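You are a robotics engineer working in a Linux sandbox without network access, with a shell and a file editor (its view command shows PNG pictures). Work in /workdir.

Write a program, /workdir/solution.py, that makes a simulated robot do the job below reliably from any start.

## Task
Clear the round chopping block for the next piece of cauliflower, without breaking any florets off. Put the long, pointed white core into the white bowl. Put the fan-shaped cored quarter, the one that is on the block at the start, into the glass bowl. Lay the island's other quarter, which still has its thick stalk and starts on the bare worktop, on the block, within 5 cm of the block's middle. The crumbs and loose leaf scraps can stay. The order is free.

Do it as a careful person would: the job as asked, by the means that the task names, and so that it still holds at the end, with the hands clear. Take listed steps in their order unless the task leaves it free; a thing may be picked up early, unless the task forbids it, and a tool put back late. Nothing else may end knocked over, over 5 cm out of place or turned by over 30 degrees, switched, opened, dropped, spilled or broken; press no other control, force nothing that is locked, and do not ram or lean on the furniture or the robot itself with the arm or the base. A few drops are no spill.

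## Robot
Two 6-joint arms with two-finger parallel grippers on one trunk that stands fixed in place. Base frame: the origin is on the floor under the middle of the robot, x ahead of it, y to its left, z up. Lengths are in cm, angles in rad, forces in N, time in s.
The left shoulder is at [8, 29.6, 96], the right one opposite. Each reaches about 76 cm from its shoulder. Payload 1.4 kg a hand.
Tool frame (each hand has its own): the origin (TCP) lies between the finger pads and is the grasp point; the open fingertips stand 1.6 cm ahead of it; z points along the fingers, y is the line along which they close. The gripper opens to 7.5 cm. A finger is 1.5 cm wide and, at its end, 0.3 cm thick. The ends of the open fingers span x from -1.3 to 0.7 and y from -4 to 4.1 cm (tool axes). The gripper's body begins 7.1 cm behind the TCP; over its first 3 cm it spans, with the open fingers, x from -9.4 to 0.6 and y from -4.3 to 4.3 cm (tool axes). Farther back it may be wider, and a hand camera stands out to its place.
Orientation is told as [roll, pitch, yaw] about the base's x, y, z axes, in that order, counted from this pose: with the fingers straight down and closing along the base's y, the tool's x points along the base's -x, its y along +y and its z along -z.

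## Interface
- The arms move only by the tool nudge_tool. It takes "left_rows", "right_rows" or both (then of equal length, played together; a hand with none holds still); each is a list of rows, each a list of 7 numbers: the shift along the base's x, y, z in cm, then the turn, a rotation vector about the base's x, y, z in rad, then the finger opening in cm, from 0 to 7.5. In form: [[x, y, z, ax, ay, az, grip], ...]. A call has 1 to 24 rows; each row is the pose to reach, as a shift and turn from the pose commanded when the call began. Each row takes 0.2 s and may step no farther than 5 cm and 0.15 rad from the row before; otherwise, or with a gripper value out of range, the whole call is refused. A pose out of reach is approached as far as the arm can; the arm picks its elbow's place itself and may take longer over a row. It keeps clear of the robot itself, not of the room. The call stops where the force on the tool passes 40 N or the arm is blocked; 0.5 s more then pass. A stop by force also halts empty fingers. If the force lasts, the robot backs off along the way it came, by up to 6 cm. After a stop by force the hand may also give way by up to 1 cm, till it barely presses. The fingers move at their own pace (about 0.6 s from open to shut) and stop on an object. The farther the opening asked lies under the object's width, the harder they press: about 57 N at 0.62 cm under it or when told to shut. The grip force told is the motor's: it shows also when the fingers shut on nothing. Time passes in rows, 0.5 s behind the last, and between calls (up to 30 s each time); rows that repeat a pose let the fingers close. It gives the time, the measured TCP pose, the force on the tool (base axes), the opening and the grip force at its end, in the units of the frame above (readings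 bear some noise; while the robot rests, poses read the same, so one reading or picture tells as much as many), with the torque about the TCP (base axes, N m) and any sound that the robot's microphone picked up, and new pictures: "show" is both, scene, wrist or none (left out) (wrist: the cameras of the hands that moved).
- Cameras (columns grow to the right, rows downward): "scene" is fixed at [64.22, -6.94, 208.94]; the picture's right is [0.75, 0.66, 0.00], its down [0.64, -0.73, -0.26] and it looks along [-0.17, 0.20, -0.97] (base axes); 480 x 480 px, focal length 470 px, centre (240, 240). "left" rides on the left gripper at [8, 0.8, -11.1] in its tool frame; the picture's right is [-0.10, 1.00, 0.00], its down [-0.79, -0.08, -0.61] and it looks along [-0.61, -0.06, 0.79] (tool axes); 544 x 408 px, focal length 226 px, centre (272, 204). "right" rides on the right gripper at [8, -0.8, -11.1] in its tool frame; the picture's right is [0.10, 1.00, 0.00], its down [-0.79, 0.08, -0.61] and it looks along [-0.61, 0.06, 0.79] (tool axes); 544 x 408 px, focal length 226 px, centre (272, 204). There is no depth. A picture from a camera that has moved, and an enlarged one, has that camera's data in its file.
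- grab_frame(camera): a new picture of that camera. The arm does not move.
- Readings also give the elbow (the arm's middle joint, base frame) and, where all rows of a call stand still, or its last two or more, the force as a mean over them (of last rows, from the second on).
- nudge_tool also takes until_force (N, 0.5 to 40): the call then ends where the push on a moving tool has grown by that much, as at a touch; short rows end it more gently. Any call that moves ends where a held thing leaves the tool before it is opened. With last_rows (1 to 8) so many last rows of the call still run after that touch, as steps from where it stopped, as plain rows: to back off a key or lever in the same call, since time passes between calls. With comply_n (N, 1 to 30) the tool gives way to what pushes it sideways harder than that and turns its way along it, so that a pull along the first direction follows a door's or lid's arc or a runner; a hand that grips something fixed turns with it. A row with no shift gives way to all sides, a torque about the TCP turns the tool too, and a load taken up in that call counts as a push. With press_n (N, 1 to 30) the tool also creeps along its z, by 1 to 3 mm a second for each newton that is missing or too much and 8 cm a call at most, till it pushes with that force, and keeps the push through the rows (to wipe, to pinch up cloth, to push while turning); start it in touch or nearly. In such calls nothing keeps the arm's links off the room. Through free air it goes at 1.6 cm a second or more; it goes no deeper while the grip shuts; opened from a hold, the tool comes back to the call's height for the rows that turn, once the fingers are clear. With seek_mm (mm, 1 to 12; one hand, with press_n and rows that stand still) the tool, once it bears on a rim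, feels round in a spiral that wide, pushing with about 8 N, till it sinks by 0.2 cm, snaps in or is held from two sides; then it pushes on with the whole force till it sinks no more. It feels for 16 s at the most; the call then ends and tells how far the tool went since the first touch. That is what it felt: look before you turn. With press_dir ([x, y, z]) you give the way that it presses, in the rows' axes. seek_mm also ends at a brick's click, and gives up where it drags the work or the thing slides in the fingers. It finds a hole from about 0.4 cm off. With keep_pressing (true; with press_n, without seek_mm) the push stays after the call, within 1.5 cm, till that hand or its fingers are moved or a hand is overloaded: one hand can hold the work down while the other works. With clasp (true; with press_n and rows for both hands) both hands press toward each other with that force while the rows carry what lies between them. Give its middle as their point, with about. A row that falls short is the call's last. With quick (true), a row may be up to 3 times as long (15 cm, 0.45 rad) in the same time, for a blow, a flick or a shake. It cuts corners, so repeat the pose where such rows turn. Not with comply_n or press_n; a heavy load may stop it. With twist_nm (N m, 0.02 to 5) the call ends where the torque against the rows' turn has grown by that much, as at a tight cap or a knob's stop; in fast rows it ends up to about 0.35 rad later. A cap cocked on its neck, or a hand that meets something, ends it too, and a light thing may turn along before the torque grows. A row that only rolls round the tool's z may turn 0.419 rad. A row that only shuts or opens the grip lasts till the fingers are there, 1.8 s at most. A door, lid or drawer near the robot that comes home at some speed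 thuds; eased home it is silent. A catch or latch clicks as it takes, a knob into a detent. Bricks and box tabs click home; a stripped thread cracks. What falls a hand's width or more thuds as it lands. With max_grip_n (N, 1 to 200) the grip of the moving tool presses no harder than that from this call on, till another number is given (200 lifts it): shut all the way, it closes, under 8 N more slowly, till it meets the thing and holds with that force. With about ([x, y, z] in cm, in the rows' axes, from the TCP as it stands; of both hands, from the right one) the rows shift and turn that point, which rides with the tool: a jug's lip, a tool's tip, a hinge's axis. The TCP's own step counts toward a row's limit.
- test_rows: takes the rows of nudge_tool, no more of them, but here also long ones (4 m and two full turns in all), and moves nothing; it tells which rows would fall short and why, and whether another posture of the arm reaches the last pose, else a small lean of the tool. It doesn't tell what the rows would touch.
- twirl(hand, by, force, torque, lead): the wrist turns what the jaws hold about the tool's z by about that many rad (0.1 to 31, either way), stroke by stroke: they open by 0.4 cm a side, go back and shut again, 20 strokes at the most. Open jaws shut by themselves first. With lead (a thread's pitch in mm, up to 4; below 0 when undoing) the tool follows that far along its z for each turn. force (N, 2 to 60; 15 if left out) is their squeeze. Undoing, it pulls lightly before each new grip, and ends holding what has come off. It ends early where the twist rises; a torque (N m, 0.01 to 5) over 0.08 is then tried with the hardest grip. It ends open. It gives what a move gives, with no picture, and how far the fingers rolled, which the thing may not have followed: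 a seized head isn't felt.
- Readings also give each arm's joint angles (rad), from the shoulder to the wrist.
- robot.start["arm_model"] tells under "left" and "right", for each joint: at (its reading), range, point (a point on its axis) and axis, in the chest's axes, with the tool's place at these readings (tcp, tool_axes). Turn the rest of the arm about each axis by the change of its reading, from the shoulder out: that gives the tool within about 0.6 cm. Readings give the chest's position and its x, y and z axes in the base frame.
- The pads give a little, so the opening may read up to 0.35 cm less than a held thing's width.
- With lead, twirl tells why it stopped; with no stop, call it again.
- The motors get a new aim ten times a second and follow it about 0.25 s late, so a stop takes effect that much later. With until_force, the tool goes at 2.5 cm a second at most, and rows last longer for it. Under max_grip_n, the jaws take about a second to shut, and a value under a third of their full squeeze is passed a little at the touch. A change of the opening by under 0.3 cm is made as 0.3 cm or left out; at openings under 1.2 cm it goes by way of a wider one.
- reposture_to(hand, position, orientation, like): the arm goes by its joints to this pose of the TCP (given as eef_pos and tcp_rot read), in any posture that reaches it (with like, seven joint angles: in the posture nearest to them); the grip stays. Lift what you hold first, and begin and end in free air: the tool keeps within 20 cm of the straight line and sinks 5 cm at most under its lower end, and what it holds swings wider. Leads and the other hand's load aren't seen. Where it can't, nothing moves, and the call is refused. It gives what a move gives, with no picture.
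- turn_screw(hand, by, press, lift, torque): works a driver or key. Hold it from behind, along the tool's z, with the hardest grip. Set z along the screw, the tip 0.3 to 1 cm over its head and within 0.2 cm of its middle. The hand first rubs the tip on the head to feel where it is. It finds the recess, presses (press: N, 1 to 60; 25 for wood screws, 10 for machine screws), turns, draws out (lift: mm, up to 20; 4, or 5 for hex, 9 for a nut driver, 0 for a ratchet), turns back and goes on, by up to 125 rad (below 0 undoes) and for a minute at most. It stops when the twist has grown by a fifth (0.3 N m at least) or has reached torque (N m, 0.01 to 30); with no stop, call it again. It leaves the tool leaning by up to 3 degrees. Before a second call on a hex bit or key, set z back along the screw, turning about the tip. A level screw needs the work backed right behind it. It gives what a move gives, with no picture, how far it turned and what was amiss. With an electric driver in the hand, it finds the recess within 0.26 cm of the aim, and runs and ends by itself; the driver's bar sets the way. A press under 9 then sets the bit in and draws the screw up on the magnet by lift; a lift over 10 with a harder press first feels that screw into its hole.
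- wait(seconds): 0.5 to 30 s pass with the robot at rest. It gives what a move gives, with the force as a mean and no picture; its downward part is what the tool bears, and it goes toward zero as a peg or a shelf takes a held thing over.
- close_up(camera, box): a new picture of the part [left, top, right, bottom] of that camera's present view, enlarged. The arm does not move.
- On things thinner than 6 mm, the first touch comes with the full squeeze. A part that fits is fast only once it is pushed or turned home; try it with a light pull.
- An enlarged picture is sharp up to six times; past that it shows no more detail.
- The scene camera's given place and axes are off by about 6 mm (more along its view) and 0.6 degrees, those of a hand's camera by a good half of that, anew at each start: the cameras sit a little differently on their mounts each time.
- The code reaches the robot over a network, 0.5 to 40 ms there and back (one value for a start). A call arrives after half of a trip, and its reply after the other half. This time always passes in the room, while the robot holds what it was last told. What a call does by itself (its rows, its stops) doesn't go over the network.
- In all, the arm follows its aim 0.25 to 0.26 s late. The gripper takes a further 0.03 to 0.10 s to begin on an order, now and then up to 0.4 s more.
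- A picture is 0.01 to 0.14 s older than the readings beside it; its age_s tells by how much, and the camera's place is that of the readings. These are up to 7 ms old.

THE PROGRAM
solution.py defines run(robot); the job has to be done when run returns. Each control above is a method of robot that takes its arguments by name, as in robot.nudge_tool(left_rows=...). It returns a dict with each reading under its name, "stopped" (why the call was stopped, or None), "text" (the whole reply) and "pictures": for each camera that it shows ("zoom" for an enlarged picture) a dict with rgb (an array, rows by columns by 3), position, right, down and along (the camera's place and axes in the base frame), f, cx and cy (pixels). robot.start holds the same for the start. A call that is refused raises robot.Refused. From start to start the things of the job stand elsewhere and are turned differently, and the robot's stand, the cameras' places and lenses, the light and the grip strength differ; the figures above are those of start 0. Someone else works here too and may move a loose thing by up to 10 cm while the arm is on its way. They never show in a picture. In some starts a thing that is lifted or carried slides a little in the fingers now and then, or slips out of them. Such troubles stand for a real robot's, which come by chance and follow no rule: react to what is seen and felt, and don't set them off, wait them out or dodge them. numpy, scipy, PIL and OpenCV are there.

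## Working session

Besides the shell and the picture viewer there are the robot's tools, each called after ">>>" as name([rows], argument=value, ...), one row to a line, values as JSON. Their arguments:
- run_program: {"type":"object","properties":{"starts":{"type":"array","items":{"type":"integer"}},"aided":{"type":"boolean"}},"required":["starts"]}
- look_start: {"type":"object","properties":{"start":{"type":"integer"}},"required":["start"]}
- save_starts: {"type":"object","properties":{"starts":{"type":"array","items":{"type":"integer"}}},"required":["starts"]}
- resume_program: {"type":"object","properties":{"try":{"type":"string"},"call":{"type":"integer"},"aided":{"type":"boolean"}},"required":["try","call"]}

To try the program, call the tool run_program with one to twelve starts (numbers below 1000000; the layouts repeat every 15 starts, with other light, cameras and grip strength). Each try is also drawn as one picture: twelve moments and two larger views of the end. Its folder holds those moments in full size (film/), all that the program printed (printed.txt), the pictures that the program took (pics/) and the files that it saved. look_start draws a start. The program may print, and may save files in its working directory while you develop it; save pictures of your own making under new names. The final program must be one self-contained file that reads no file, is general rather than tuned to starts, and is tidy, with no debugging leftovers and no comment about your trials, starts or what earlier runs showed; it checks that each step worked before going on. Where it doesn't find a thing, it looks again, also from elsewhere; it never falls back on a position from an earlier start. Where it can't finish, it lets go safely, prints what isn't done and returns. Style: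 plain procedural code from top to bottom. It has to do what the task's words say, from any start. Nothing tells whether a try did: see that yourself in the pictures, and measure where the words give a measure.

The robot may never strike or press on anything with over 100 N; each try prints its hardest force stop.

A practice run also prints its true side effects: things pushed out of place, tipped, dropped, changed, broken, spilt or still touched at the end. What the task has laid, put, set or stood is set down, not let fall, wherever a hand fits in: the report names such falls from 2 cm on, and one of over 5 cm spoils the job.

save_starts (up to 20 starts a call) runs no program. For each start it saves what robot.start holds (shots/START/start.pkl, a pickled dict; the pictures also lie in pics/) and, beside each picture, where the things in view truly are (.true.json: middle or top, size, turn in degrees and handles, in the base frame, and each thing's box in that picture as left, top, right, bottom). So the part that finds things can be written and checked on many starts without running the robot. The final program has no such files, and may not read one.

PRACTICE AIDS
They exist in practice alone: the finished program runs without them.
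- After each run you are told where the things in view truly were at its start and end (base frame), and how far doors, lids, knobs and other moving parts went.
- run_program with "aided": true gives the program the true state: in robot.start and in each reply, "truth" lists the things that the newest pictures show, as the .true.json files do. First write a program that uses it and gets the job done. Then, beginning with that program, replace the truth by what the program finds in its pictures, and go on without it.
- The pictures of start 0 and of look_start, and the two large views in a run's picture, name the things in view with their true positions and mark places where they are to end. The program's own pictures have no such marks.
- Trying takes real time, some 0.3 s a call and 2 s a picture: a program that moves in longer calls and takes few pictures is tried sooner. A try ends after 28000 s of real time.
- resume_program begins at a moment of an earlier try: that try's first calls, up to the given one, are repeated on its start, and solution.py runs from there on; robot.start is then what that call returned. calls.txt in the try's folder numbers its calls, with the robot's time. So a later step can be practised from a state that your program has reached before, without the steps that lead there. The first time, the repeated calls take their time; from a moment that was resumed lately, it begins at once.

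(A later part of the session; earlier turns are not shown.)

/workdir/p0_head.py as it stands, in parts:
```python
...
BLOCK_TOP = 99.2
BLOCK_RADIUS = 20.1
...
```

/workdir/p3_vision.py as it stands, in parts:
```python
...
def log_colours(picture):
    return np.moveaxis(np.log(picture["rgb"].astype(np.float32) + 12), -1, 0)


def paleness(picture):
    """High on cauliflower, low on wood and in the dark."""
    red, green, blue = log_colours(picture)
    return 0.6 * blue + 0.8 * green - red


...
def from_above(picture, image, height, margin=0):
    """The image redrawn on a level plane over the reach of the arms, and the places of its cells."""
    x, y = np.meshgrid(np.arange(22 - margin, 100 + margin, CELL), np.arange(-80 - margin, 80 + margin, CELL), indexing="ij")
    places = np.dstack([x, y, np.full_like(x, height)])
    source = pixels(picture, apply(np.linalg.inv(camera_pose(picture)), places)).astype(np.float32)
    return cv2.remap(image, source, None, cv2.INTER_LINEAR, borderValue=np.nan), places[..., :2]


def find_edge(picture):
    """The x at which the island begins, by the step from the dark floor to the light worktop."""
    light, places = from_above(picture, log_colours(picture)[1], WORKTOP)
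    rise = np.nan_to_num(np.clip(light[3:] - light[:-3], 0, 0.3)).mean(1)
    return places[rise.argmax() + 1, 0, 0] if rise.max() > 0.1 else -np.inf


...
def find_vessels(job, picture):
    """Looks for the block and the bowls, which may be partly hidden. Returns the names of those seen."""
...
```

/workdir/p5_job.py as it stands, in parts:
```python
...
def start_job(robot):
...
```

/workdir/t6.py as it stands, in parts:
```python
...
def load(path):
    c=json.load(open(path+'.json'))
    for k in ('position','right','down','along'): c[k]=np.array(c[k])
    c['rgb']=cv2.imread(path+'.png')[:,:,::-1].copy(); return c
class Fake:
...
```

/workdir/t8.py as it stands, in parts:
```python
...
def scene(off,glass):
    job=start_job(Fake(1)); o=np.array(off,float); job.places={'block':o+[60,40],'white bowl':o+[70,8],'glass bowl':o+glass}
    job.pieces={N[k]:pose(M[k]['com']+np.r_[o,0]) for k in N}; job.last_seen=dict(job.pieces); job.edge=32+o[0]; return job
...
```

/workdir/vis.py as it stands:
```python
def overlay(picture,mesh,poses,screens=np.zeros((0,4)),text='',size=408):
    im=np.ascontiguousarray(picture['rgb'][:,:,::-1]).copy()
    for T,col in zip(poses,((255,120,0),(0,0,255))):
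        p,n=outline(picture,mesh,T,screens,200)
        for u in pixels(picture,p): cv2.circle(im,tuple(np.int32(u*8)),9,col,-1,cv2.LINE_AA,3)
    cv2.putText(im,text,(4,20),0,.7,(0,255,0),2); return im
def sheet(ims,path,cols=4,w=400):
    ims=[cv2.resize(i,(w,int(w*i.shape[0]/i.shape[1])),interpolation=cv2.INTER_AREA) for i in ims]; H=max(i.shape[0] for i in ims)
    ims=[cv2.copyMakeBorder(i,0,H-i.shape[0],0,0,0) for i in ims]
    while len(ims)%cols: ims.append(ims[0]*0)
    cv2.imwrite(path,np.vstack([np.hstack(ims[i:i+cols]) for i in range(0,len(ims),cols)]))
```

```bash
cd /workdir && cat p5_job.py; cat dbg.py; cat t33.py; cat grasps.txt; cat lg.sh
```

```text
# ---------------------------------------------------------------- moving

def send(job, hand, tools, **options):
    """Moves the hand through these tool poses, as they would read. Tells whether nothing stopped it."""
    start = read_pose(job, hand)
    for first in range(0, len(tools), 24):
        part = tools[first:first + 24]
        rows = [step + [job.opening[hand]] for step in step_between(start, part).tolist()]
        try:
            job.reading = job.robot.nudge_tool(**{hand + "_rows": rows}, **options)
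        except job.robot.Refused:
            return False
        if job.reading["stopped"]:
            job.lag[hand] = np.zeros(3)
            return False
        start = part[-1]
    job.lag[hand] += (start - read_pose(job, hand))[:3, 3]
    return True


def follow(job, hand, corners, stride):
    """Moves by the joints from where the arm is through these corners, the stride in cm a row."""
    path, start = [], read_joints(job, hand)
    for corner in corners:
        tools = forward(hand, np.linspace(start, corner, 21))[0]
        steps = step_between(tools[:-1], tools[1:])
        length = 20 * max(np.linalg.norm(steps[:, :3], axis=1).max(), 28 * np.linalg.norm(steps[:, 3:], axis=1).max())
        path += list(np.linspace(start, corner, int(length / stride) + 2)[1:])
        start = corner
    return send(job, hand, forward(hand, np.array(path))[0])


def error_to(job, hand, joints):
    """How far the hand is from where it is at these joints, a degree counting as 0.15 cm."""
    step = step_between(read_pose(job, hand), forward(hand, joints)[0])
    return np.linalg.norm(step * [1, 1, 1, 8.6, 8.6, 8.6])


def settle(job, hand, joints, stride=1.0, tolerance=0.25, tries=3, give=4.0):
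    """Goes to these joints and makes up for what the soft arm falls short, but not by more than
    the give: then something is in the way."""
    joints = np.r_[joints[:3], np.clip(joints, LOWEST, HIGHEST)[3:]]
    for _ in range(tries):
        way = unit((forward(hand, joints)[0] - read_pose(job, hand))[:3, 3])
        if error_to(job, hand, joints) > tolerance and job.lag[hand] @ way < give and not follow(job, hand, [joints], stride):
            return False
    return True


def travel(job, hand, joints, carried=None):
    """Goes to these joints over whatever is in the way. Tells whether the hand got there."""
    corners = plan_path(job, hand, joints, carried)
    stride = 2.0 if carried else 3.5
    job.lag[hand] = np.zeros(3)
    if not (settle(job, hand, corners[1], stride, 1.0, 2) and follow(job, hand, corners[2:], stride)):
        return False
    return settle(job, hand, joints, 1.0, 0.5, 2) and error_to(job, hand, joints) < 3


def touch_down(job, hand, depth):
    """Lowers the hand until it no longer follows, by the depth at most. Returns how far it then lags."""
    lag, lowest = 0, read_pose(job, hand)[2, 3] - depth
    for _ in range(12):
        here = read_pose(job, hand)
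        if lag > 2.2 or here[2, 3] < lowest or not send(job, hand, pose(np.outer([1, 2, 3], [0, 0, -0.25])) @ here):
            break
        lag = max(lag + 0.75 + read_pose(job, hand)[2, 3] - here[2, 3], 0)
    return lag


def set_opening(job, hand, opening, **options):
    job.opening[hand] = opening
    return send(job, hand, np.array([read_pose(job, hand)] * 3), **options)


def parked(hand):
    """Joints with the hand up and aside, out of the scene camera's view of the island."""
    return np.array([0.7 * SIDES[hand], -0.65, 1.75, 1.1, 0, 0])


def park(job, hand):
    for _ in range(3):
        if error_to(job, hand, parked(hand)) > 3:
            travel(job, hand, parked(hand))


def unfold(job, hand):
    """Takes the hand from its first pose straight up, before anything about the island is known."""
    tool = pose((-3, 0, 0)) @ true_pose(job, hand)
    rises = np.linspace(0, max(114 - tool[2, 3], 0), 5)[1:]
    follow(job, hand, [raised(job, hand, tool, rise) for rise in rises] + [parked(hand)], 3.5)


# ---------------------------------------------------------------- picking up and setting down

def viewpoint(job, hand, tool):
    """Joints for a first look along the way to a grasp, well clear of everything."""
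    for distance, rise in product((11, 8), range(0, 12, 2)):
        joints = raised(job, hand, backed(tool, distance), rise)
        if arm_clearance(job, hand, joints, OPEN) > 1.8:
            break
    return joints


def aim(job, plan):
    """Looks at the piece from close by. Returns the plan that then suits, or None if it isn't there."""
    hand, name = plan.hand, plan.name
    set_piece(job, name, job.pieces[name], job.doubts[name])
    for _ in range(3):
        if not (travel(job, hand, viewpoint(job, hand, job.pieces[name] @ plan.grasp)) and look(job, hand, name)):
            return None
        before, plan = plan, plan_transfer(job, name, plan.goal, [hand], plan.grasp, plan.cost + 3)
        if plan is None or grasp_distance(before.grasp, plan.grasp) < 2:
            return plan
    return None


def reach_in(job, plan):
    """Brings the open fingers around the piece stop by stop, and goes back a stop where they nudge it.
    At the low core they feel the last of their way down to its support. Tells whether they got there."""
    hand, name = plan.hand, plan.name
    lay, above = job.pieces[name], pose((0, 0, 0.9 * (name == "core")))
    job.opening[hand], job.lag[hand] = OPENINGS[name], np.zeros(3)
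    stops, stop, tries = (6, 3.5, 1.7, 0), 0, 0
    for _ in range(16):
        before = job.pieces[name]
        tool = above @ backed(before @ plan.grasp, stops[stop])
        if not (settle(job, hand, joints_for(job, hand, tool), 0.6, 0.15, give=2) and look(job, hand, name)):
            return False
        if np.linalg.norm(step_between(lay, job.pieces[name])[:2]) > 3:
            return False
        tool = above @ backed(job.pieces[name] @ plan.grasp, stops[stop])
        miss = np.abs(np.linalg.inv(tool) @ true_pose(job, hand))[:3, 3]
        near = (miss < ([0.5, 0.2, 0.5] if stop else 1)).all()
        if stop > 1 and not near and grasp_distance(before, job.pieces[name]) > 0.6:
            stop, tries = stop - 1, 0
        elif not near and tries < 2:
            tries += 1
        elif stop + 1 < len(stops):
            stop, tries = stop + 1, 0
        else:
            return (miss < 0.8).all() and (name != "core" or touch_down(job, hand, 1.5) > 1)
    return False


def is_holding(job, hand):
    if job.reading["stopped"]:
        set_opening(job, hand, 0)
    return job.reading[hand + "_width"] > 0.6


def pick(job, plan):
    """Grips the piece and lifts it a little. Tells whether it is in the hand."""
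    hand, name = plan.hand, plan.name
    if not reach_in(job, plan):
        return False
    job.last_seen[name] = job.pieces[name]
    job.in_hand = np.linalg.inv(true_pose(job, hand)) @ job.pieces[name]
    set_opening(job, hand, 0, max_grip_n=GRIP_FORCE)
    if name == "core":
        job.in_hand = np.linalg.inv(plan.grasp)
    if not plan.width - 2 < job.reading[hand + "_width"] < OPENINGS[name] - 0.05:
        return False
    job.handled.add(name)
    settle(job, hand, raised(job, hand, true_pose(job, hand), 3), 0.6, 0.5)
    return is_holding(job, hand)


def look_at_held(job, hand, name):
    """Sees how a quarter sits in the fingers. The slim core's outline tells too little about that."""
    if name != "core":
        look(job, hand, name, held=True)


def hover(job, plan, goal):
    """Carries the piece to just above the goal. Returns the tool pose to let go in, or None."""
    hand, name = plan.hand, plan.name
    release, _ = plan_release(job, hand, name, job.in_hand, goal, 4)
    bottom = apply(release @ job.in_hand, job.meshes[name][0])[:, 2].min()
    rise = max(BOWL_HEIGHTS[-1] + 1.5 - bottom, 3) if goal in BOWLS else 3
    return release if travel(job, hand, raised(job, hand, release, rise), name) else None


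def lower(job, plan, release):
    """Lowers the piece until the hand no longer follows, and eases off what the arm presses."""
    hand = plan.hand
    planned = forward(hand, joints_for(job, hand, release))[0]
    settle(job, hand, inverse(hand, pose((0, 0, 2)) @ planned), 1.0, 0.4)
    ease = touch_down(job, hand, read_pose(job, hand)[2, 3] - planned[2, 3] + 2.5) - SAGS[plan.name]
    if ease > 0:
        send(job, hand, pose(np.outer([1, 2, 3], [0, 0, ease / 3])) @ read_pose(job, hand))


def place(job, plan):
    """Carries the piece to its goal and lowers it there; failing that, to where it was picked up."""
    hand, name = plan.hand, plan.name
    job.places["origin"] = job.pieces.pop(name)[:2, 3]
    look_at_held(job, hand, name)
    stepped_back = False
    for goal in [plan.goal] * 5 + ["origin"] * 2:
        target, before = job.places[goal], job.in_hand
        release = hover(job, plan, goal)
        if not is_holding(job, hand):
            break
        look_at_held(job, hand, name)
        seen = find_vessels(job, overview(job, "scene"))
        if goal in BOWLS and goal not in seen and not stepped_back:
            stepped_back = True
            hover(job, plan, "origin")
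            find_vessels(job, overview(job, "scene"))
        elif release is not None and np.array_equal(job.places[goal], target) and grasp_distance(before, job.in_hand) < 1:
            lower(job, plan, release)
            break
    job.pieces[name] = job.last_seen[name] = true_pose(job, hand) @ job.in_hand


def let_go(job, plan):
    """Opens the fingers and draws them away."""
    hand, name = plan.hand, plan.name
    tool = true_pose(job, hand)
    set_opening(job, hand, OPENINGS[name])
    for distance in (3, 6):
        settle(job, hand, raised(job, hand, withdrawn(name, tool, distance), 0), 0.6, 0.7, 2)
    job.opening[hand] = OPEN


# ---------------------------------------------------------------- the job

def start_job(robot):
    job = SimpleNamespace(robot=robot, reading=robot.start, places={}, pieces={}, last_seen={}, doubts={},
                          handled=set(), stowed=set(), in_hand=None, edge=-np.inf, clutter=None, swings={"origin": 0},
                          state=np.zeros(27))
    job.covariance = np.diag(np.square(np.r_[JOINT_SPREAD, JOINT_SPREAD, [0.25] * 6, 1, 1, 0.3, [0] * 6]))
    job.meshes = {name: piece_mesh(name) for name in GOALS}
    job.failed = {name: [] for name in GOALS}
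    job.tables = {name: distance_table(BOWL_RADII, BOWL_HEIGHTS, 7) for name in BOWLS}
    job.tables["block"] = distance_table([0, BLOCK_RADIUS], [BLOCK_TOP, BLOCK_TOP], BLOCK_RADIUS)
    job.opening = {hand: OPEN for hand in SIDES}
    job.lag = {hand: np.zeros(3) for hand in SIDES}
    job.last_joints = {hand: read_joints(job, hand) for hand in SIDES}
    job.mounts = {hand: np.linalg.inv(read_pose(job, hand)) @ camera_pose(robot.start["pictures"][hand]) for hand in SIDES}
    return job


def survey(job):
    """Finds the vessels and the pieces with the scene camera, and what it misses with the hands' cameras."""
    job.pieces, job.stowed, seen = {}, set(), set()
    for camera, yaw in (("scene", 0), ("scene", 0), ("left", -0.4), ("right", 0.4), ("left", 0.1), ("right", -0.1)):
        if camera in SIDES:
            travel(job, camera, np.array([yaw, -0.25, 1.35, 1.45, 0, 0]))
        picture = overview(job, camera)
        job.edge = find_edge(picture) if job.edge < 0 else job.edge
        seen |= find_vessels(job, picture) if len(seen) < len(VESSELS) else seen
        if len(seen) == len(VESSELS):
            spots, job.clutter = pale_spots(job, picture), clutter(job, picture)
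            for name, goal in GOALS.items():
                if name in job.handled and goal in BOWLS and is_filled(job, picture, goal, spots):
                    job.stowed.add(name)
                    job.pieces[name] = pose(np.r_[job.places[goal], WORKTOP + 5.5])
                elif name not in job.pieces:
                    find_piece(job, picture, name, spots)
        if camera in SIDES:
            park(job, camera)
        if len(job.pieces) == len(GOALS):
            break


def from_middle(job, name):
    return np.linalg.norm(job.pieces[name][:2, 3] - job.places["block"]) if name in job.pieces else np.inf


def is_done(job, name):
    return name in job.stowed if GOALS[name] in BOWLS else from_middle(job, name) < 3


def next_plan(job):
    """A plan for the first piece that is not at its goal and can be brought there, or None."""
    for name in job.pieces:
        crowded = GOALS[name] == "block" and any(from_middle(job, other) < 14 for other in GOALS if other != name)
        if is_done(job, name) or crowded:
            continue
        plan = plan_transfer(job, name, GOALS[name], list(SIDES))
        if plan is None or plan.cost > 6:
            plan = plan_relay(job, name, plan.cost if plan else 30) or plan
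        if plan:
            return plan
    return None


def run(robot):
    job = start_job(robot)
    for hand in SIDES:
        calibrate_camera(job, hand, robot.start["pictures"][hand])
        unfold(job, hand)
    survey(job)
    for _ in range(14):
        first = next_plan(job)
        if first is None:
            break
        plan = aim(job, first)
        if plan:
            if pick(job, plan):
                place(job, plan)
            else:
                job.failed[plan.name].append(plan.grasp)
            let_go(job, plan)
        else:
            job.failed[first.name].append(first.grasp)
        park(job, first.hand)
        survey(job)
    for name, goal in GOALS.items():
        if not is_done(job, name):
            print(f"Not done: the {name} was not seen {'in' if goal in BOWLS else 'on the middle of'} the {goal}.")


# DEBUG
import pickle
exec(open('/workdir/vis.py').read())
np.set_printoptions(suppress=True, linewidth=200)
D = SimpleNamespace(ims=[], log=[], views=[], job=None, truth=[], calls=0)
TN = {'cored quarter': 'cored cauliflower quarter', 'core': 'cauliflower core', 'stalk quarter': 'cauliflower quarter'}
def say(*a): D.log.append(' '.join(str(x) for x in a)); open('log.txt', 'a').write(D.log[-1] + '\n')
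def wrap(name, after):
    old = globals()[name]
    def new(*a, **k):
        r = old(*a, **k); after(r, *a, **k); return r
    globals()[name] = new
def truth(job, name):
    for t in D.truth:
        if t['name'] == TN.get(name, name) and 'centre' in t: return f"T{t['centre']} y{t['yaw']:.0f} t{t['tilt']}"
    return ''
def ncall(): return D.calls
D.last = None; D.nfit = 0
def a_fit(r, picture, image, mesh, expected, prior, screens):
    if D.last is None or D.last[0] is not picture: D.last = None; D.nfit = 0
    D.nfit += 1
    if D.last is None or r[2] > D.last[3][2] + 0.04: D.last = (picture, mesh, expected, r, screens, prior)
wrap('fit', a_fit)
def a_update(r, job, picture, image, mesh, *a):
    p, m, e, (T, cov, share), sc, prior = D.last
    D.ims.append(overlay(p, m, [e, T], sc, f'{len(D.ims)} {share:.2f}')); D.share = share; D.step = step_between(e, T)
    D.views.append(dict(picture=p, n=len(m[0]), expected=e, placed=T, share=share, screens=sc, prior=prior, truth=D.truth, state=job.state.copy(), q={h: read_joints(job, h) for h in SIDES}))
    if len(m[0]) < 20: say(' fingers', f'{share:.2f}', job.state[12:18].round(2))
wrap('update', a_update)
def a_look(r, job, hand, name, held=False):
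    rel = job.in_hand if held else np.linalg.inv(true_pose(job, hand)) @ job.pieces[name]
    miss = (np.linalg.inv(D.plan.grasp) @ np.linalg.inv(rel)) if D.plan else np.eye(4)
    say(f' look#{len(D.ims)-1} c{D.calls} {D.share:.2f}/{D.nfit} step', D.step[:3].round(1), f'{np.degrees(np.linalg.norm(D.step[3:])):.0f}d miss', miss[:3, 3].round(2), np.degrees(step_between(np.eye(4), miss)[3:]).round(), 'dq', np.degrees(job.state[JOINTS[hand]]).round(1), f"w{job.reading[hand+'_width']}", 'lag', job.lag[hand].round(1), truth(job, name))
wrap('look', a_look)
def a_plan(p, job, name, *a, **k):
    if k: return
    if p is None: return say('plan None', name)
    D.plan = p; G = job.pieces[name] @ p.grasp; P = p.release @ np.linalg.inv(p.grasp)
    say(f"plan {name} {p.hand} {p.cost:.1f}/{p.release_cost:.1f} g{(p.grasp[:3,3]*10).round().astype(int)} z{G[:3,2].round(2)} y{G[:3,1].round(2)} rel z {P[2,3]:.1f} tilt {np.degrees(np.arccos(np.clip(P[2,2],-1,1))):.0f}")
wrap('plan_transfer', a_plan)
wrap('plan_relay', lambda p, job, name, lim: say('plan relay', p and (p.hand, round(p.cost, 1), job.places['relay'].round(1), job.swings['relay'])))
def a_send(r, job, hand, tools, **k):
    if not r: say(f' STOP c{D.calls}', job.reading['stopped'], job.reading[hand + '_contact_force'])
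wrap('send', a_send)
wrap('set_opening', lambda r, job, hand, o, **k: say(f" grip {o} c{D.calls} w{job.reading[hand+'_width']} F{job.reading[hand+'_grip_force']} dz {true_pose(job, hand)[2, 3] - D.z if o else 0:.1f}"))
wrap('travel', lambda r, job, hand, q, *a: None if r else say(f' travel failed c{D.calls} err {error_to(job, hand, q):.1f}', read_joints(job, hand).round(2), q.round(2)))
def a_match(r, job, picture, name, spot, turns, ts):
    D.ims.append(overlay(picture, job.meshes[name], [np.linalg.inv(camera_pose(picture)) @ r[0]], text=f'{len(D.ims)} {name[:5]} {r[2]:.2f}'))
    say(f' match#{len(D.ims)-1} {name} {len(turns)} {r[2]:.2f}', r[0][:3, 3].round(1), f'tilt {np.degrees(np.arccos(np.clip(r[0][2,2],-1,1))):.0f}', truth(job, name))
wrap('match_piece', a_match)
D.circ = []
wrap('find_circle', lambda r, p, name: D.circ.append(f'{name[:5]} {r[0].round(1)} {r[1]:.1f}'))
def a_ves(r, job, p): say(f' vessels c{D.calls}', p['camera'], *D.circ); D.circ.clear()
wrap('find_vessels', a_ves)
wrap('survey', lambda r, job: say(f'survey c{D.calls}', list(job.pieces), job.stowed))
def a_lower(r, job, plan, release):
    P = true_pose(job, plan.hand); say(f' lowered c{D.calls} off', (P - release)[:3, 3].round(1), 'com', (P @ job.in_hand)[:3, 3].round(1), 'F', job.reading[plan.hand + '_contact_force']); probe(job, plan); D.z = P[2, 3]
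wrap('lower', a_lower)
HUB = {'cored quarter': [-1.1, 0.8, 2.5], 'core': [-0.3, 1.7, 1.3], 'stalk quarter': [-0.1, -0.2, 3.6]}
def probe(job, plan):
    if not D.aided: return
    job.robot.grab_frame(camera=plan.hand)
    e = apply(true_pose(job, plan.hand) @ job.in_hand, np.array([HUB[plan.name]]))[0] - np.r_[job.places['block'] - D.block, 0]
    say('  est', e.round(1), truth(job, plan.name))
wrap('touch_down', lambda r, job, hand, d: say(f' touched c{D.calls} lag {r:.1f} over plan', (true_pose(job, hand) - job.pieces[D.plan.name] @ D.plan.grasp)[:3, 3].round(2), 'F', job.reading[hand + '_contact_force']) if D.plan.name in job.pieces else None)
wrap('let_go', lambda r, job, plan: None)
wrap('pick', lambda r, job, *a: say(f'pick c{D.calls}', bool(r)))
wrap('place', lambda r, job, plan, *a: say(f'placed c{D.calls}', job.pieces.get(plan.name, np.eye(4))[:3, 3].round(1)))
class Counter:
    def __init__(s, r): s.r = r; s.start = r.start; s.Refused = r.Refused
    def __getattr__(s, k):
        f = getattr(s.r, k)
        def g(*a, **kw):
            D.calls += 1; r = f(*a, **kw)
            if r.get('pictures'): D.truth = r.get('truth', [])
            return r
        return g
_run = run
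def run(robot):
    D.calls = 0; D.plan = None; D.z = 0; D.aided = 'truth' in robot.start
    if D.aided: D.block = np.array([t['top'][:2] for t in robot.start['truth'] if t['name'] == 'chopping block'][0])
    try: _run(Counter(robot))
    finally:
        say('calls', D.calls)
        for i in range(0, len(D.ims), 20): sheet(D.ims[i:i + 20], f'fits{i // 20}.png', 5, 320)
        pickle.dump(D.views, open('views.pkl', 'wb'))
from t6 import *
import sys
ims=[]
for d in sys.argv[1:]:
    fs=sorted(glob.glob(f'runs/{d}/pics/*scene.png')); p=load(fs[5][:-4]); print(fs[5])
    job=start_job(Fake(1)); find_vessels(job,p); job.edge=find_edge(p)
    im=np.dstack([from_above(p,p['rgb'][...,k].astype(np.float32),BLOCK_TOP)[0] for k in (2,1,0)]); im=np.uint8(np.nan_to_num(im))
    pale=from_above(p,cv2.GaussianBlur(paleness(p),(0,0),.7),BLOCK_TOP)[0]; g=cv2.cvtColor(np.uint8(np.nan_to_num(np.clip((pale-np.nanmedian(pale))*300+128,0,255))),cv2.COLOR_GRAY2BGR)
    for s,r in pale_spots(job,p): cv2.circle(im,(int((s[1]+80)/CELL),int((s[0]-22)/CELL)),int(r/CELL),(0,0,255),1)
    ims+= [im[::-1,::-1][40:,130:430],g[::-1,::-1][40:,130:430]]
sheet(ims,'tmp/a.png',4,400)
# Pinches that hold a quarter, in its frame: grasp point (mm), closing line, direction of the fingers,
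# how far the hand may turn either way about the closing line (degrees), width (mm) and cost.
GRASPS = {
    "cored quarter": [
        [-38, -8, 11, 35, 20, 91, 87, 29, -40, 40, 68, 0.0],
        [-40, 0, 11, 42, 18, 89, 87, 21, -45, 36, 70, 0.3],
        [-27, -25, 11, 38, 27, 89, 90, 13, -42, 44, 69, 0.3],
        [1, -39, 12, -1, 42, 91, 2, 91, -42, 48, 65, 0.5],
        [-13, -37, 14, 19, 47, 86, 69, 56, -46, 36, 66, 0.8],
        [-43, 15, 13, 42, -8, 90, 83, -37, -42, 36, 68, 0.8],
        [-46, 4, 17, -54, -3, -84, 83, -15, -53, 44, 66, 0.8],
        [-42, 15, 15, -51, 13, -85, 69, -52, -50, 44, 68, 1.0],
        [-5, -46, 17, -9, -47, -88, -1, 88, -47, 28, 61, 1.2],
        [-40, -15, 15, -46, -16, -88, 71, 53, -46, 48, 68, 1.2]],
    "stalk quarter": [
        [1, -24, 19, 28, 61, 74, 87, 17, -46, 24, 71, 0.0],
        [2, -27, 20, 35, 62, 70, 80, 15, -54, 28, 70, 0.6],
        [2, -32, 23, -28, -61, -74, -1, 78, -63, 24, 71, 2.0]],
}
# The section of the core's thick end, without the stubs.
CORE_SECTION = np.array([[1.6, 0, -1.45], [-1.9, 0, -1.45], [-1.5, 0, 0.2], [-0.5, 0, 1.1], [0.8, 0, 1.5]])
#!/bin/bash
# short log: lg.sh run-glob [all]
for d in /workdir/runs/$1*; do echo "== $d"; if [ -n "$2" ]; then grep -v -E "$2" $d/log.txt; else grep -E "^plan|^pick.*False|STOP|failed|lowered|est|grip 0|^calls|^ look#[0-9]* c[0-9]* 0\.[0-7]" $d/log.txt | awk '/^plan/{p=$0;next} {if(p)print p;p="";print}'; fi | sed -E 's/ dq \[[^]]*\]//; s/ +/ /g' | cut -c1-150; done
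```

```bash
cd /workdir && ./lg.sh 024_start74 'xxxx' | tail -50; ls runs/024_start74/pics | tail -40; python t33.py 024_start74 024_start89; cat t6.py; cat t26.py
```

```text
 est [36.9 4. 93.8] T[37.3, 3.8, 94.3] y122 t2
placed c89 [39. 3. 92.8]
 grip 6.0 c90 w5.89 F0.0 dz 0.1
 vessels c96 scene block [61.3 10.6] 2.0 glass [ 45.4 -33.2] 2.7 white [ 70.9 -22.1] 1.8
 match#19 core 1 0.61 [42.5 -7.5 92.9] tilt 0 T[37.2, 3.8, 94.2] y122 t3
 match#20 core 1 0.34 [ 56.7 4.6 100.7] tilt 0 T[37.2, 3.8, 94.2] y122 t3
 match#21 core 1 0.67 [42.2 -7.1 92.9] tilt 0 T[37.2, 3.8, 94.2] y122 t3
 match#22 core 17 0.70 [40.4 -4.1 95.6] tilt 99 T[37.2, 3.8, 94.2] y122 t3
 match#23 core 17 0.41 [ 50.1 2.9 103.5] tilt 93 T[37.2, 3.8, 94.2] y122 t3
 match#24 core 17 0.66 [40. -5.5 95.7] tilt 92 T[37.2, 3.8, 94.2] y122 t3
 match#25 stalk quarter 1 0.95 [ 40.7 -10.6 94.8] tilt 1 T[40.0, -11.1, 98.4] y-90 t0
 match#26 core 1 0.32 [ 56.5 4.8 100.7] tilt 0 T[37.2, 3.8, 94.2] y122 t3
 match#27 core 1 0.27 [101.4 2.5 92.9] tilt 0 T[37.2, 3.8, 94.2] y122 t3
 match#28 core 1 0.48 [101.8 20.5 92.9] tilt 0 T[37.2, 3.8, 94.2] y122 t3
 match#29 core 17 0.56 [ 49.5 1.6 103.5] tilt 95 T[37.2, 3.8, 94.2] y122 t3
 match#30 core 17 0.52 [100.5 2. 93.6] tilt 39 T[37.2, 3.8, 94.2] y122 t3
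 match#31 core 17 0.57 [100.5 21.5 93.6] tilt 38 T[37.2, 3.8, 94.2] y122 t3
survey c107 ['cored quarter', 'stalk quarter', 'core'] {'core', 'cored quarter'}
plan stalk quarter right 1.5/1.2 g[ 1 -24 19] z[ 0.92 0.07 -0.38] y[0.27 0.59 0.76] rel z 102.6 tilt 2
 look#32 c109 0.87/3 step [-0.8 -0.7 1.5] 4d miss [ 0.3 -0.06 -12.6 ] [-3. 2. 2.] w7.51 lag [ 0.1 -0.1 0.1] T[40.0, -11.1, 98.4] y-90 t0
plan stalk quarter right -0.0/1.2 g[ 1 -24 19] z[ 0.91 0.05 -0.4 ] y[0.29 0.61 0.74] rel z 102.6 tilt 2
 look#33 c113 0.88/3 step [ 0.2 -0. -0.1] 1d miss [-0.09 -0.04 -5.89] [ 1. -0. -0.] w7.51 lag [0.4 0.2 0.4] T[40.0, -11.1, 98.4] y-90 t0
 look#34 c116 0.86/3 step [0.1 0. 0. ] 0d miss [-0.03 0.07 -3.5 ] [ 0. 0. -0.] w7.51 lag [0.4 0.1 0.1] T[40.0, -11.1, 98.4] y-90 t0
 look#35 c119 0.85/3 step [0. 0.2 0.1] 4d miss [ 0.35 -0.04 -1.75] [ 2. -3. 2.] w7.51 lag [0.4 0.2 0.4] T[40.0, -11.1, 98.4] y-90 t0
 look#36 c122 0.87/3 step [ 0. -0.1 -0.2] 1d miss [-0.27 -0.03 0.17] [ 0. -1. 1.] w7.51 lag [0.4 0.2 0.5] T[40.0, -11.1, 98.4] y-89 t0
 grip 0 c123 w6.76 F23.3 dz 0.0
pick c125 True
 look#37 c126 0.88/3 step [ 0.1 -0.1 -0.1] 1d miss [-0.37 -0.22 0.18] [-0. -1. 2.] w6.76 lag [1.2 0.7 3.1] T[40.1, -11.0, 100.8] y-89 t2
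 look#38 c129 0.84/3 step [ 0. 0. -0.] 1d miss [-0.35 -0.26 0.17] [-1. -2. 2.] w6.76 lag [-0.6 -0.1 -0.3] T[60.3, 9.6, 108.6] y-88 t3
 vessels c130 scene block [61.3 10.9] 1.8 glass [ 45.4 -33.2] 2.7 white [ 70.9 -22.1] 1.8
 lowered c137 off [0.4 0.5 0.6] com [ 61.5 11.2 103.3] F [-1.9, -3.2, -3.5]
 est [ 60.2 10.2 106.8] T[60.4, 10.2, 106.3] y-88 t6
placed c138 [ 61.5 11.2 103.3]
 grip 7.5 c139 w7.51 F0.0 dz 0.3
 vessels c146 scene block [61.3 10.9] 2.0 glass [ 45.4 -33.2] 2.7 white [ 70.9 -22.1] 1.8
 match#39 core 1 0.18 [101.3 4.7 92.9] tilt 0 T[37.2, 3.8, 94.2] y122 t3
 match#40 core 1 0.50 [101.7 21.4 92.9] tilt 0 T[37.2, 3.8, 94.2] y122 t3
 match#41 core 1 0.51 [101.8 25.3 92.9] tilt 0 T[37.2, 3.8, 94.2] y122 t3
 match#42 core 17 0.26 [100.5 1.9 93.6] tilt 40 T[37.2, 3.8, 94.2] y122 t3
 match#43 core 17 0.54 [100.5 21.3 93.6] tilt 40 T[37.2, 3.8, 94.2] y122 t3
 match#44 core 17 0.59 [101.6 31.8 93.4] tilt 113 T[37.2, 3.8, 94.2] y122 t3
 match#45 stalk quarter 1 1.00 [ 62.1 11. 102.6] tilt 3 T[60.9, 10.2, 106.2] y-89 t3
 match#46 core 1 0.21 [101.5 5. 92.9] tilt 0 T[37.2, 3.8, 94.2] y122 t3
 match#47 core 1 0.46 [101.4 24.2 92.9] tilt 0 T[37.2, 3.8, 94.2] y122 t3
 match#48 core 1 0.54 [101.6 32.5 92.9] tilt 0 T[37.2, 3.8, 94.2] y122 t3
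 match#49 core 17 0.29 [100.5 2.3 93.6] tilt 40 T[37.2, 3.8, 94.2] y122 t3
 match#50 core 17 0.62 [100.4 24.6 93.5] tilt 41 T[37.2, 3.8, 94.2] y122 t3
 match#51 core 17 0.62 [101.5 31.3 93.4] tilt 113 T[37.2, 3.8, 94.2] y122 t3
survey c157 ['cored quarter', 'stalk quarter', 'core'] {'core', 'cored quarter'}
calls 157
122_left.json
122_left.png
126_right.json
126_right.png
130_right.json
130_right.png
134_right.json
134_right.png
137_right.json
137_right.png
140_right.json
140_right.png
145_right.json
145_right.png
148_right.json
148_right.png
149_scene.json
149_scene.png
157_right.json
157_right.png
166_scene.json
166_scene.png
167_zoom.json
167_zoom.png
168_zoom.json
168_zoom.png
169_zoom.json
169_zoom.png
170_zoom.json
170_zoom.png
171_scene.json
171_scene.png
172_zoom.json
172_zoom.png
173_zoom.json
173_zoom.png
174_zoom.json
174_zoom.png
176_left.json
176_left.png
runs/024_start74/pics/112_scene.png
runs/024_start89/pics/117_scene.png
from solution import *
import solution,pickle,time,json,glob
exec(open('vis.py').read())
M=pickle.load(open('tmp/mesh.pkl','rb')); N={'C':'cored quarter','K':'core','Q':'stalk quarter'}
def load(path):
    c=json.load(open(path+'.json'))
    for k in ('position','right','down','along'): c[k]=np.array(c[k])
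    c['rgb']=cv2.imread(path+'.png')[:,:,::-1].copy(); return c
class Fake:
    def __init__(s,n): s.start=pickle.load(open(f'shots/{n}/start.pkl','rb')); s.z=[load(f[:-4]) for f in sorted(glob.glob(f'runs/005_start{n}/pics/*zoom.png'))]; s.n=0
    def grab_frame(s,camera): return s.start
    def close_up(s,camera,box):
        s.n+=1; c=s.start['pictures']['scene']; k=480/(box[2]-box[0]); z=dict(c,f=c['f']*k,cx=(c['cx']-box[0])*k,cy=(c['cy']-box[1])*k)
        z['rgb']=cv2.resize(c['rgb'][box[1]:box[3],box[0]:box[2]],None,fx=k,fy=k,interpolation=cv2.INTER_CUBIC)
        for y in s.z:
            if np.hypot((z['cx']-240)/z['f']-(y['cx']-240)/y['f'],(z['cy']-240)/z['f']-(y['cy']-240)/y['f'])<.04: z=y
        return {'pictures':{'zoom':z}}
if __name__=='__main__':
  old=solution.match_piece; L=[]
  def mp(*a):
    r=old(*a); L.append(round(r[2],2)); return r
  solution.match_piece=mp
  for n in (0,1,3,4,5,6,7,11,12,13,14,16,19):
    r=Fake(n); job=start_job(r); find_vessels(job); sp=pale_spots(job); o=f'{n} spots {[round(float(x[1]),1) for x in sp]}'
    for k,name in N.items():
        L.clear(); t0=time.time()
        if find_piece(job,name,sp): d=step_between(pose(M[k]['com']+np.r_[job.places['block']-[60,40],0]),job.pieces[name]); o+=f' | {k} {d[:3].round(1)} {np.degrees(d[3:]).round()}'
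        o+=f' {[float(x) for x in L]} {time.time()-t0:.0f}s'
    print(o)
  print([len(rest_turns(job.meshes[n][0])) for n in GOALS])
# match every piece on the zooms of old runs (first survey)
from t6 import *
import sys
class R:
    Refused=Exception
    def __init__(s,d):
        s.start=pickle.load(open('shots/0/start.pkl','rb')); fs=sorted(glob.glob(d+'/pics/*.png')); fs=[f for f in fs if '000_' not in f]
        s.scene=load([f for f in fs if 'scene' in f][0][:-4]); s.z=[load(f[:-4]) for f in fs if 'zoom' in f and int(f.split('/')[-1][:3])<16]
    def grab_frame(s,camera): return {'pictures':{camera:s.scene}}
    def close_up(s,camera,box):
        c=s.scene; k=480/(box[2]-box[0]); z=dict(c,f=c['f']*k,cx=(c['cx']-box[0])*k,cy=(c['cy']-box[1])*k)
        z['rgb']=cv2.resize(c['rgb'][box[1]:box[3],box[0]:box[2]],None,fx=k,fy=k,interpolation=cv2.INTER_CUBIC)
        for y in s.z:
            if np.hypot((z['cx']-240)/z['f']-(y['cx']-240)/y['f'],(z['cy']-240)/z['f']-(y['cy']-240)/y['f'])<.02: z=y
        return {'pictures':{'zoom':z}}
old=solution.match_piece; ops=solution.pale_share; out=[]
def ps(*a): r=ops(*a); out.append(f'(p{r:.2f})'); return r
def mp(job,p,name,spot,turns,t):
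    r=old(job,p,name,spot,turns,t); out.append(f'{name[:5]}{len(turns)} {r[2]:.2f} {(r[0][:2,3]-job.places["block"]).round(1)}'); return r
solution.match_piece=mp; solution.pale_share=ps
solution.travel=lambda *a:None; solution.park=lambda *a:None
solution.screens_for=lambda *a:np.zeros((0,4))
for d in sorted(glob.glob('runs/01[79]*')+glob.glob('runs/02*')):
    t=time.time(); job=start_job(R(d)); survey(job); print(d[5:],*out,f'{time.time()-t:.0f}s'); out.clear()
```

View /workdir/tmp/a.png

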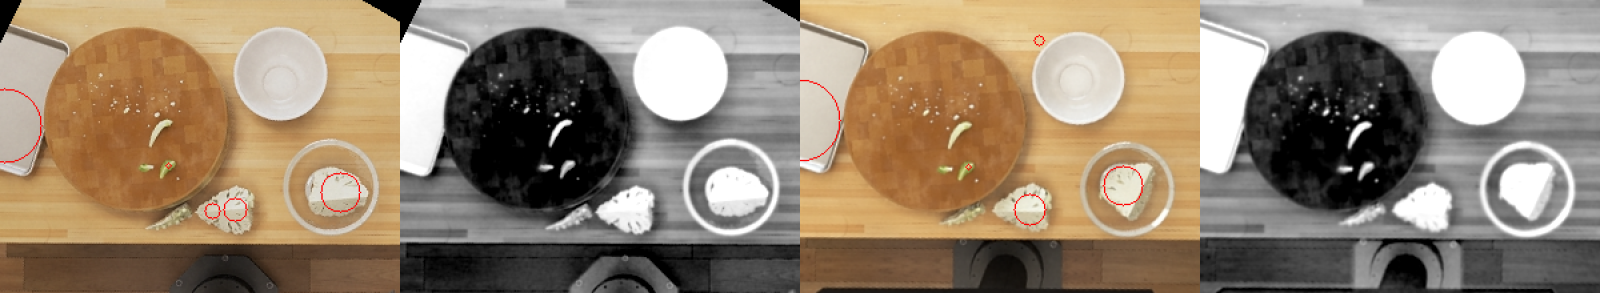

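```bash
cd /workdir && cat > t34.py <<'E'
from t6 import *
import sys
ims=[]
for d in sys.argv[1:]:
    fs=sorted(glob.glob(f'runs/{d}/pics/*scene.png')); p=load(fs[5][:-4])
    job=start_job(Fake(1)); find_vessels(job,p); job.edge=find_edge(p)
    pale, places = from_above(p, cv2.GaussianBlur(paleness(p), (0, 0), 0.7), BLOCK_TOP)
    from_block, from_bowl = (np.linalg.norm(places - job.places[name], axis=2) for name in ("block", "white bowl"))
    on_block = from_block < BLOCK_RADIUS - 0.5
    wb,ww,wh=np.nanmedian(pale[on_block]), np.nanmedian(pale[(from_bowl > 12) & (from_bowl < 22) & ~on_block]),np.nanmedian(pale[from_bowl < 8])
    print(wb,ww,wh)
    wood=np.where(on_block,wb,ww)
    rel=(pale-wood)/(wh-wood)
    for th in (0.35,0.25,0.15,0.08):
        ims.append(cv2.cvtColor(np.uint8(rel>th)*255,cv2.COLOR_GRAY2BGR)[::-1,::-1][40:,130:430].copy())
sheet(ims,'tmp/a.png',4,400)
E
python t34.py 024_start74 024_start89; ls runs/024_start74/pics | sed -n '/112_scene/,/122_left/p' | grep png; cat mont.py; cat vis.py
```

```text
1.2314148 1.7685815 2.1063423
1.2355746 1.7179811 2.1235273
112_scene.png
113_zoom.png
114_zoom.png
115_zoom.png
116_zoom.png
117_scene.png
118_zoom.png
119_zoom.png
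120_zoom.png
import sys,cv2,glob,numpy as np,os
# usage: mont.py out cols cell rot180 files...
out,cols,cell,rot=sys.argv[1],int(sys.argv[2]),int(sys.argv[3]),int(sys.argv[4]); fs=sys.argv[5:]
ims=[]
for f in fs:
    im=cv2.imread(f)
    if rot and 'scene' not in f: im=im[::-1,::-1].copy()
    s=cell/max(im.shape[:2]); im=cv2.resize(im,None,fx=s,fy=s,interpolation=cv2.INTER_AREA if s<1 else cv2.INTER_CUBIC)
    cv2.putText(im,os.path.basename(f)[:-4],(5,16),0,0.5,(0,255,0),1); ims.append(im)
H=max(i.shape[0] for i in ims);W=max(i.shape[1] for i in ims)
rows=-(-len(ims)//cols); M=np.zeros((rows*H,cols*W,3),np.uint8)
for k,i in enumerate(ims): M[k//cols*H:k//cols*H+i.shape[0],k%cols*W:k%cols*W+i.shape[1]]=i
cv2.imwrite(out,M)
def overlay(picture,mesh,poses,screens=np.zeros((0,4)),text='',size=408):
    im=np.ascontiguousarray(picture['rgb'][:,:,::-1]).copy()
    for T,col in zip(poses,((255,120,0),(0,0,255))):
        p,n=outline(picture,mesh,T,screens,200)
        for u in pixels(picture,p): cv2.circle(im,tuple(np.int32(u*8)),9,col,-1,cv2.LINE_AA,3)
    cv2.putText(im,text,(4,20),0,.7,(0,255,0),2); return im
def sheet(ims,path,cols=4,w=400):
    ims=[cv2.resize(i,(w,int(w*i.shape[0]/i.shape[1])),interpolation=cv2.INTER_AREA) for i in ims]; H=max(i.shape[0] for i in ims)
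    ims=[cv2.copyMakeBorder(i,0,H-i.shape[0],0,0,0) for i in ims]
    while len(ims)%cols: ims.append(ims[0]*0)
    cv2.imwrite(path,np.vstack([np.hstack(ims[i:i+cols]) for i in range(0,len(ims),cols)]))
```

View /workdir/tmp/a.png

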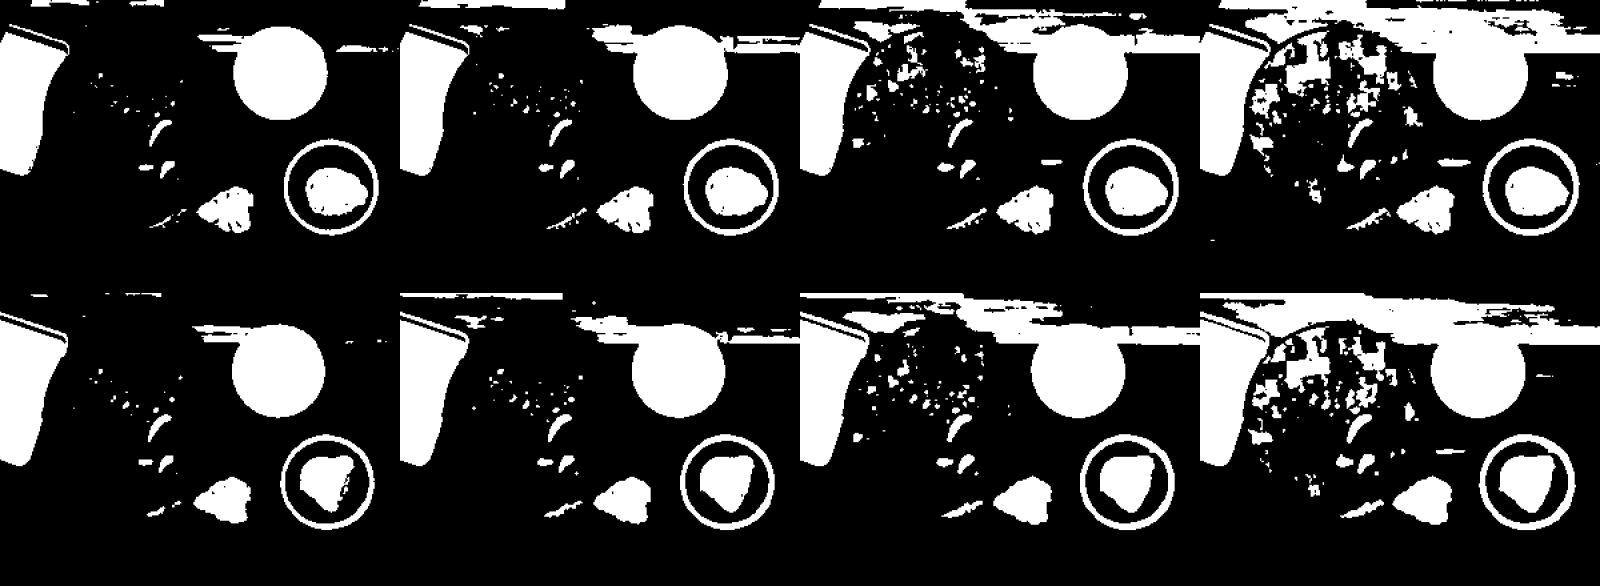

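```bash
cd /workdir && cat > t35.py <<'E'
from t6 import *
import sys
ims=[]
def g8(x):
    lo,hi=np.nanpercentile(x,[3,99]); return cv2.cvtColor(np.uint8(np.nan_to_num(np.clip((x-lo)/(hi-lo),0,1))*255),cv2.COLOR_GRAY2BGR)
for d in sys.argv[1:]:
    fs=sorted(glob.glob(f'runs/{d}/pics/*scene.png')); p=load(fs[5][:-4])
    r,g,b=log_colours(p)
    sl=(slice(165,225),slice(235,345))
    ims.append(np.uint8(np.nan_to_num(np.dstack([from_above(p,p['rgb'][...,k].astype(np.float32),BLOCK_TOP)[0] for k in (2,1,0)])))[::-1,::-1][175:240,235:345].copy())
    for im in (paleness(p),g-r,b-r):
        a=from_above(p,cv2.GaussianBlur(im,(0,0),.7),BLOCK_TOP)[0][::-1,::-1][175:240,235:345]; ims.append(g8(a)); print(np.nanpercentile(a,[3,50,99]).round(2))
sheet(ims,'tmp/a.png',4,400)
E
python t35.py 024_start74 024_start89; python mont.py tmp/b.png 3 480 0 runs/024_start74/pics/113_zoom.png runs/024_start74/pics/115_zoom.png runs/024_start89/pics/118_zoom.png
```

```text
[1.09 1.52 2.13]
[-0.42 -0.22 -0.01]
[-1.   -0.54 -0.06]
[1.09 1.57 2.17]
[-0.41 -0.2  -0.  ]
[-1.   -0.53 -0.07]
```

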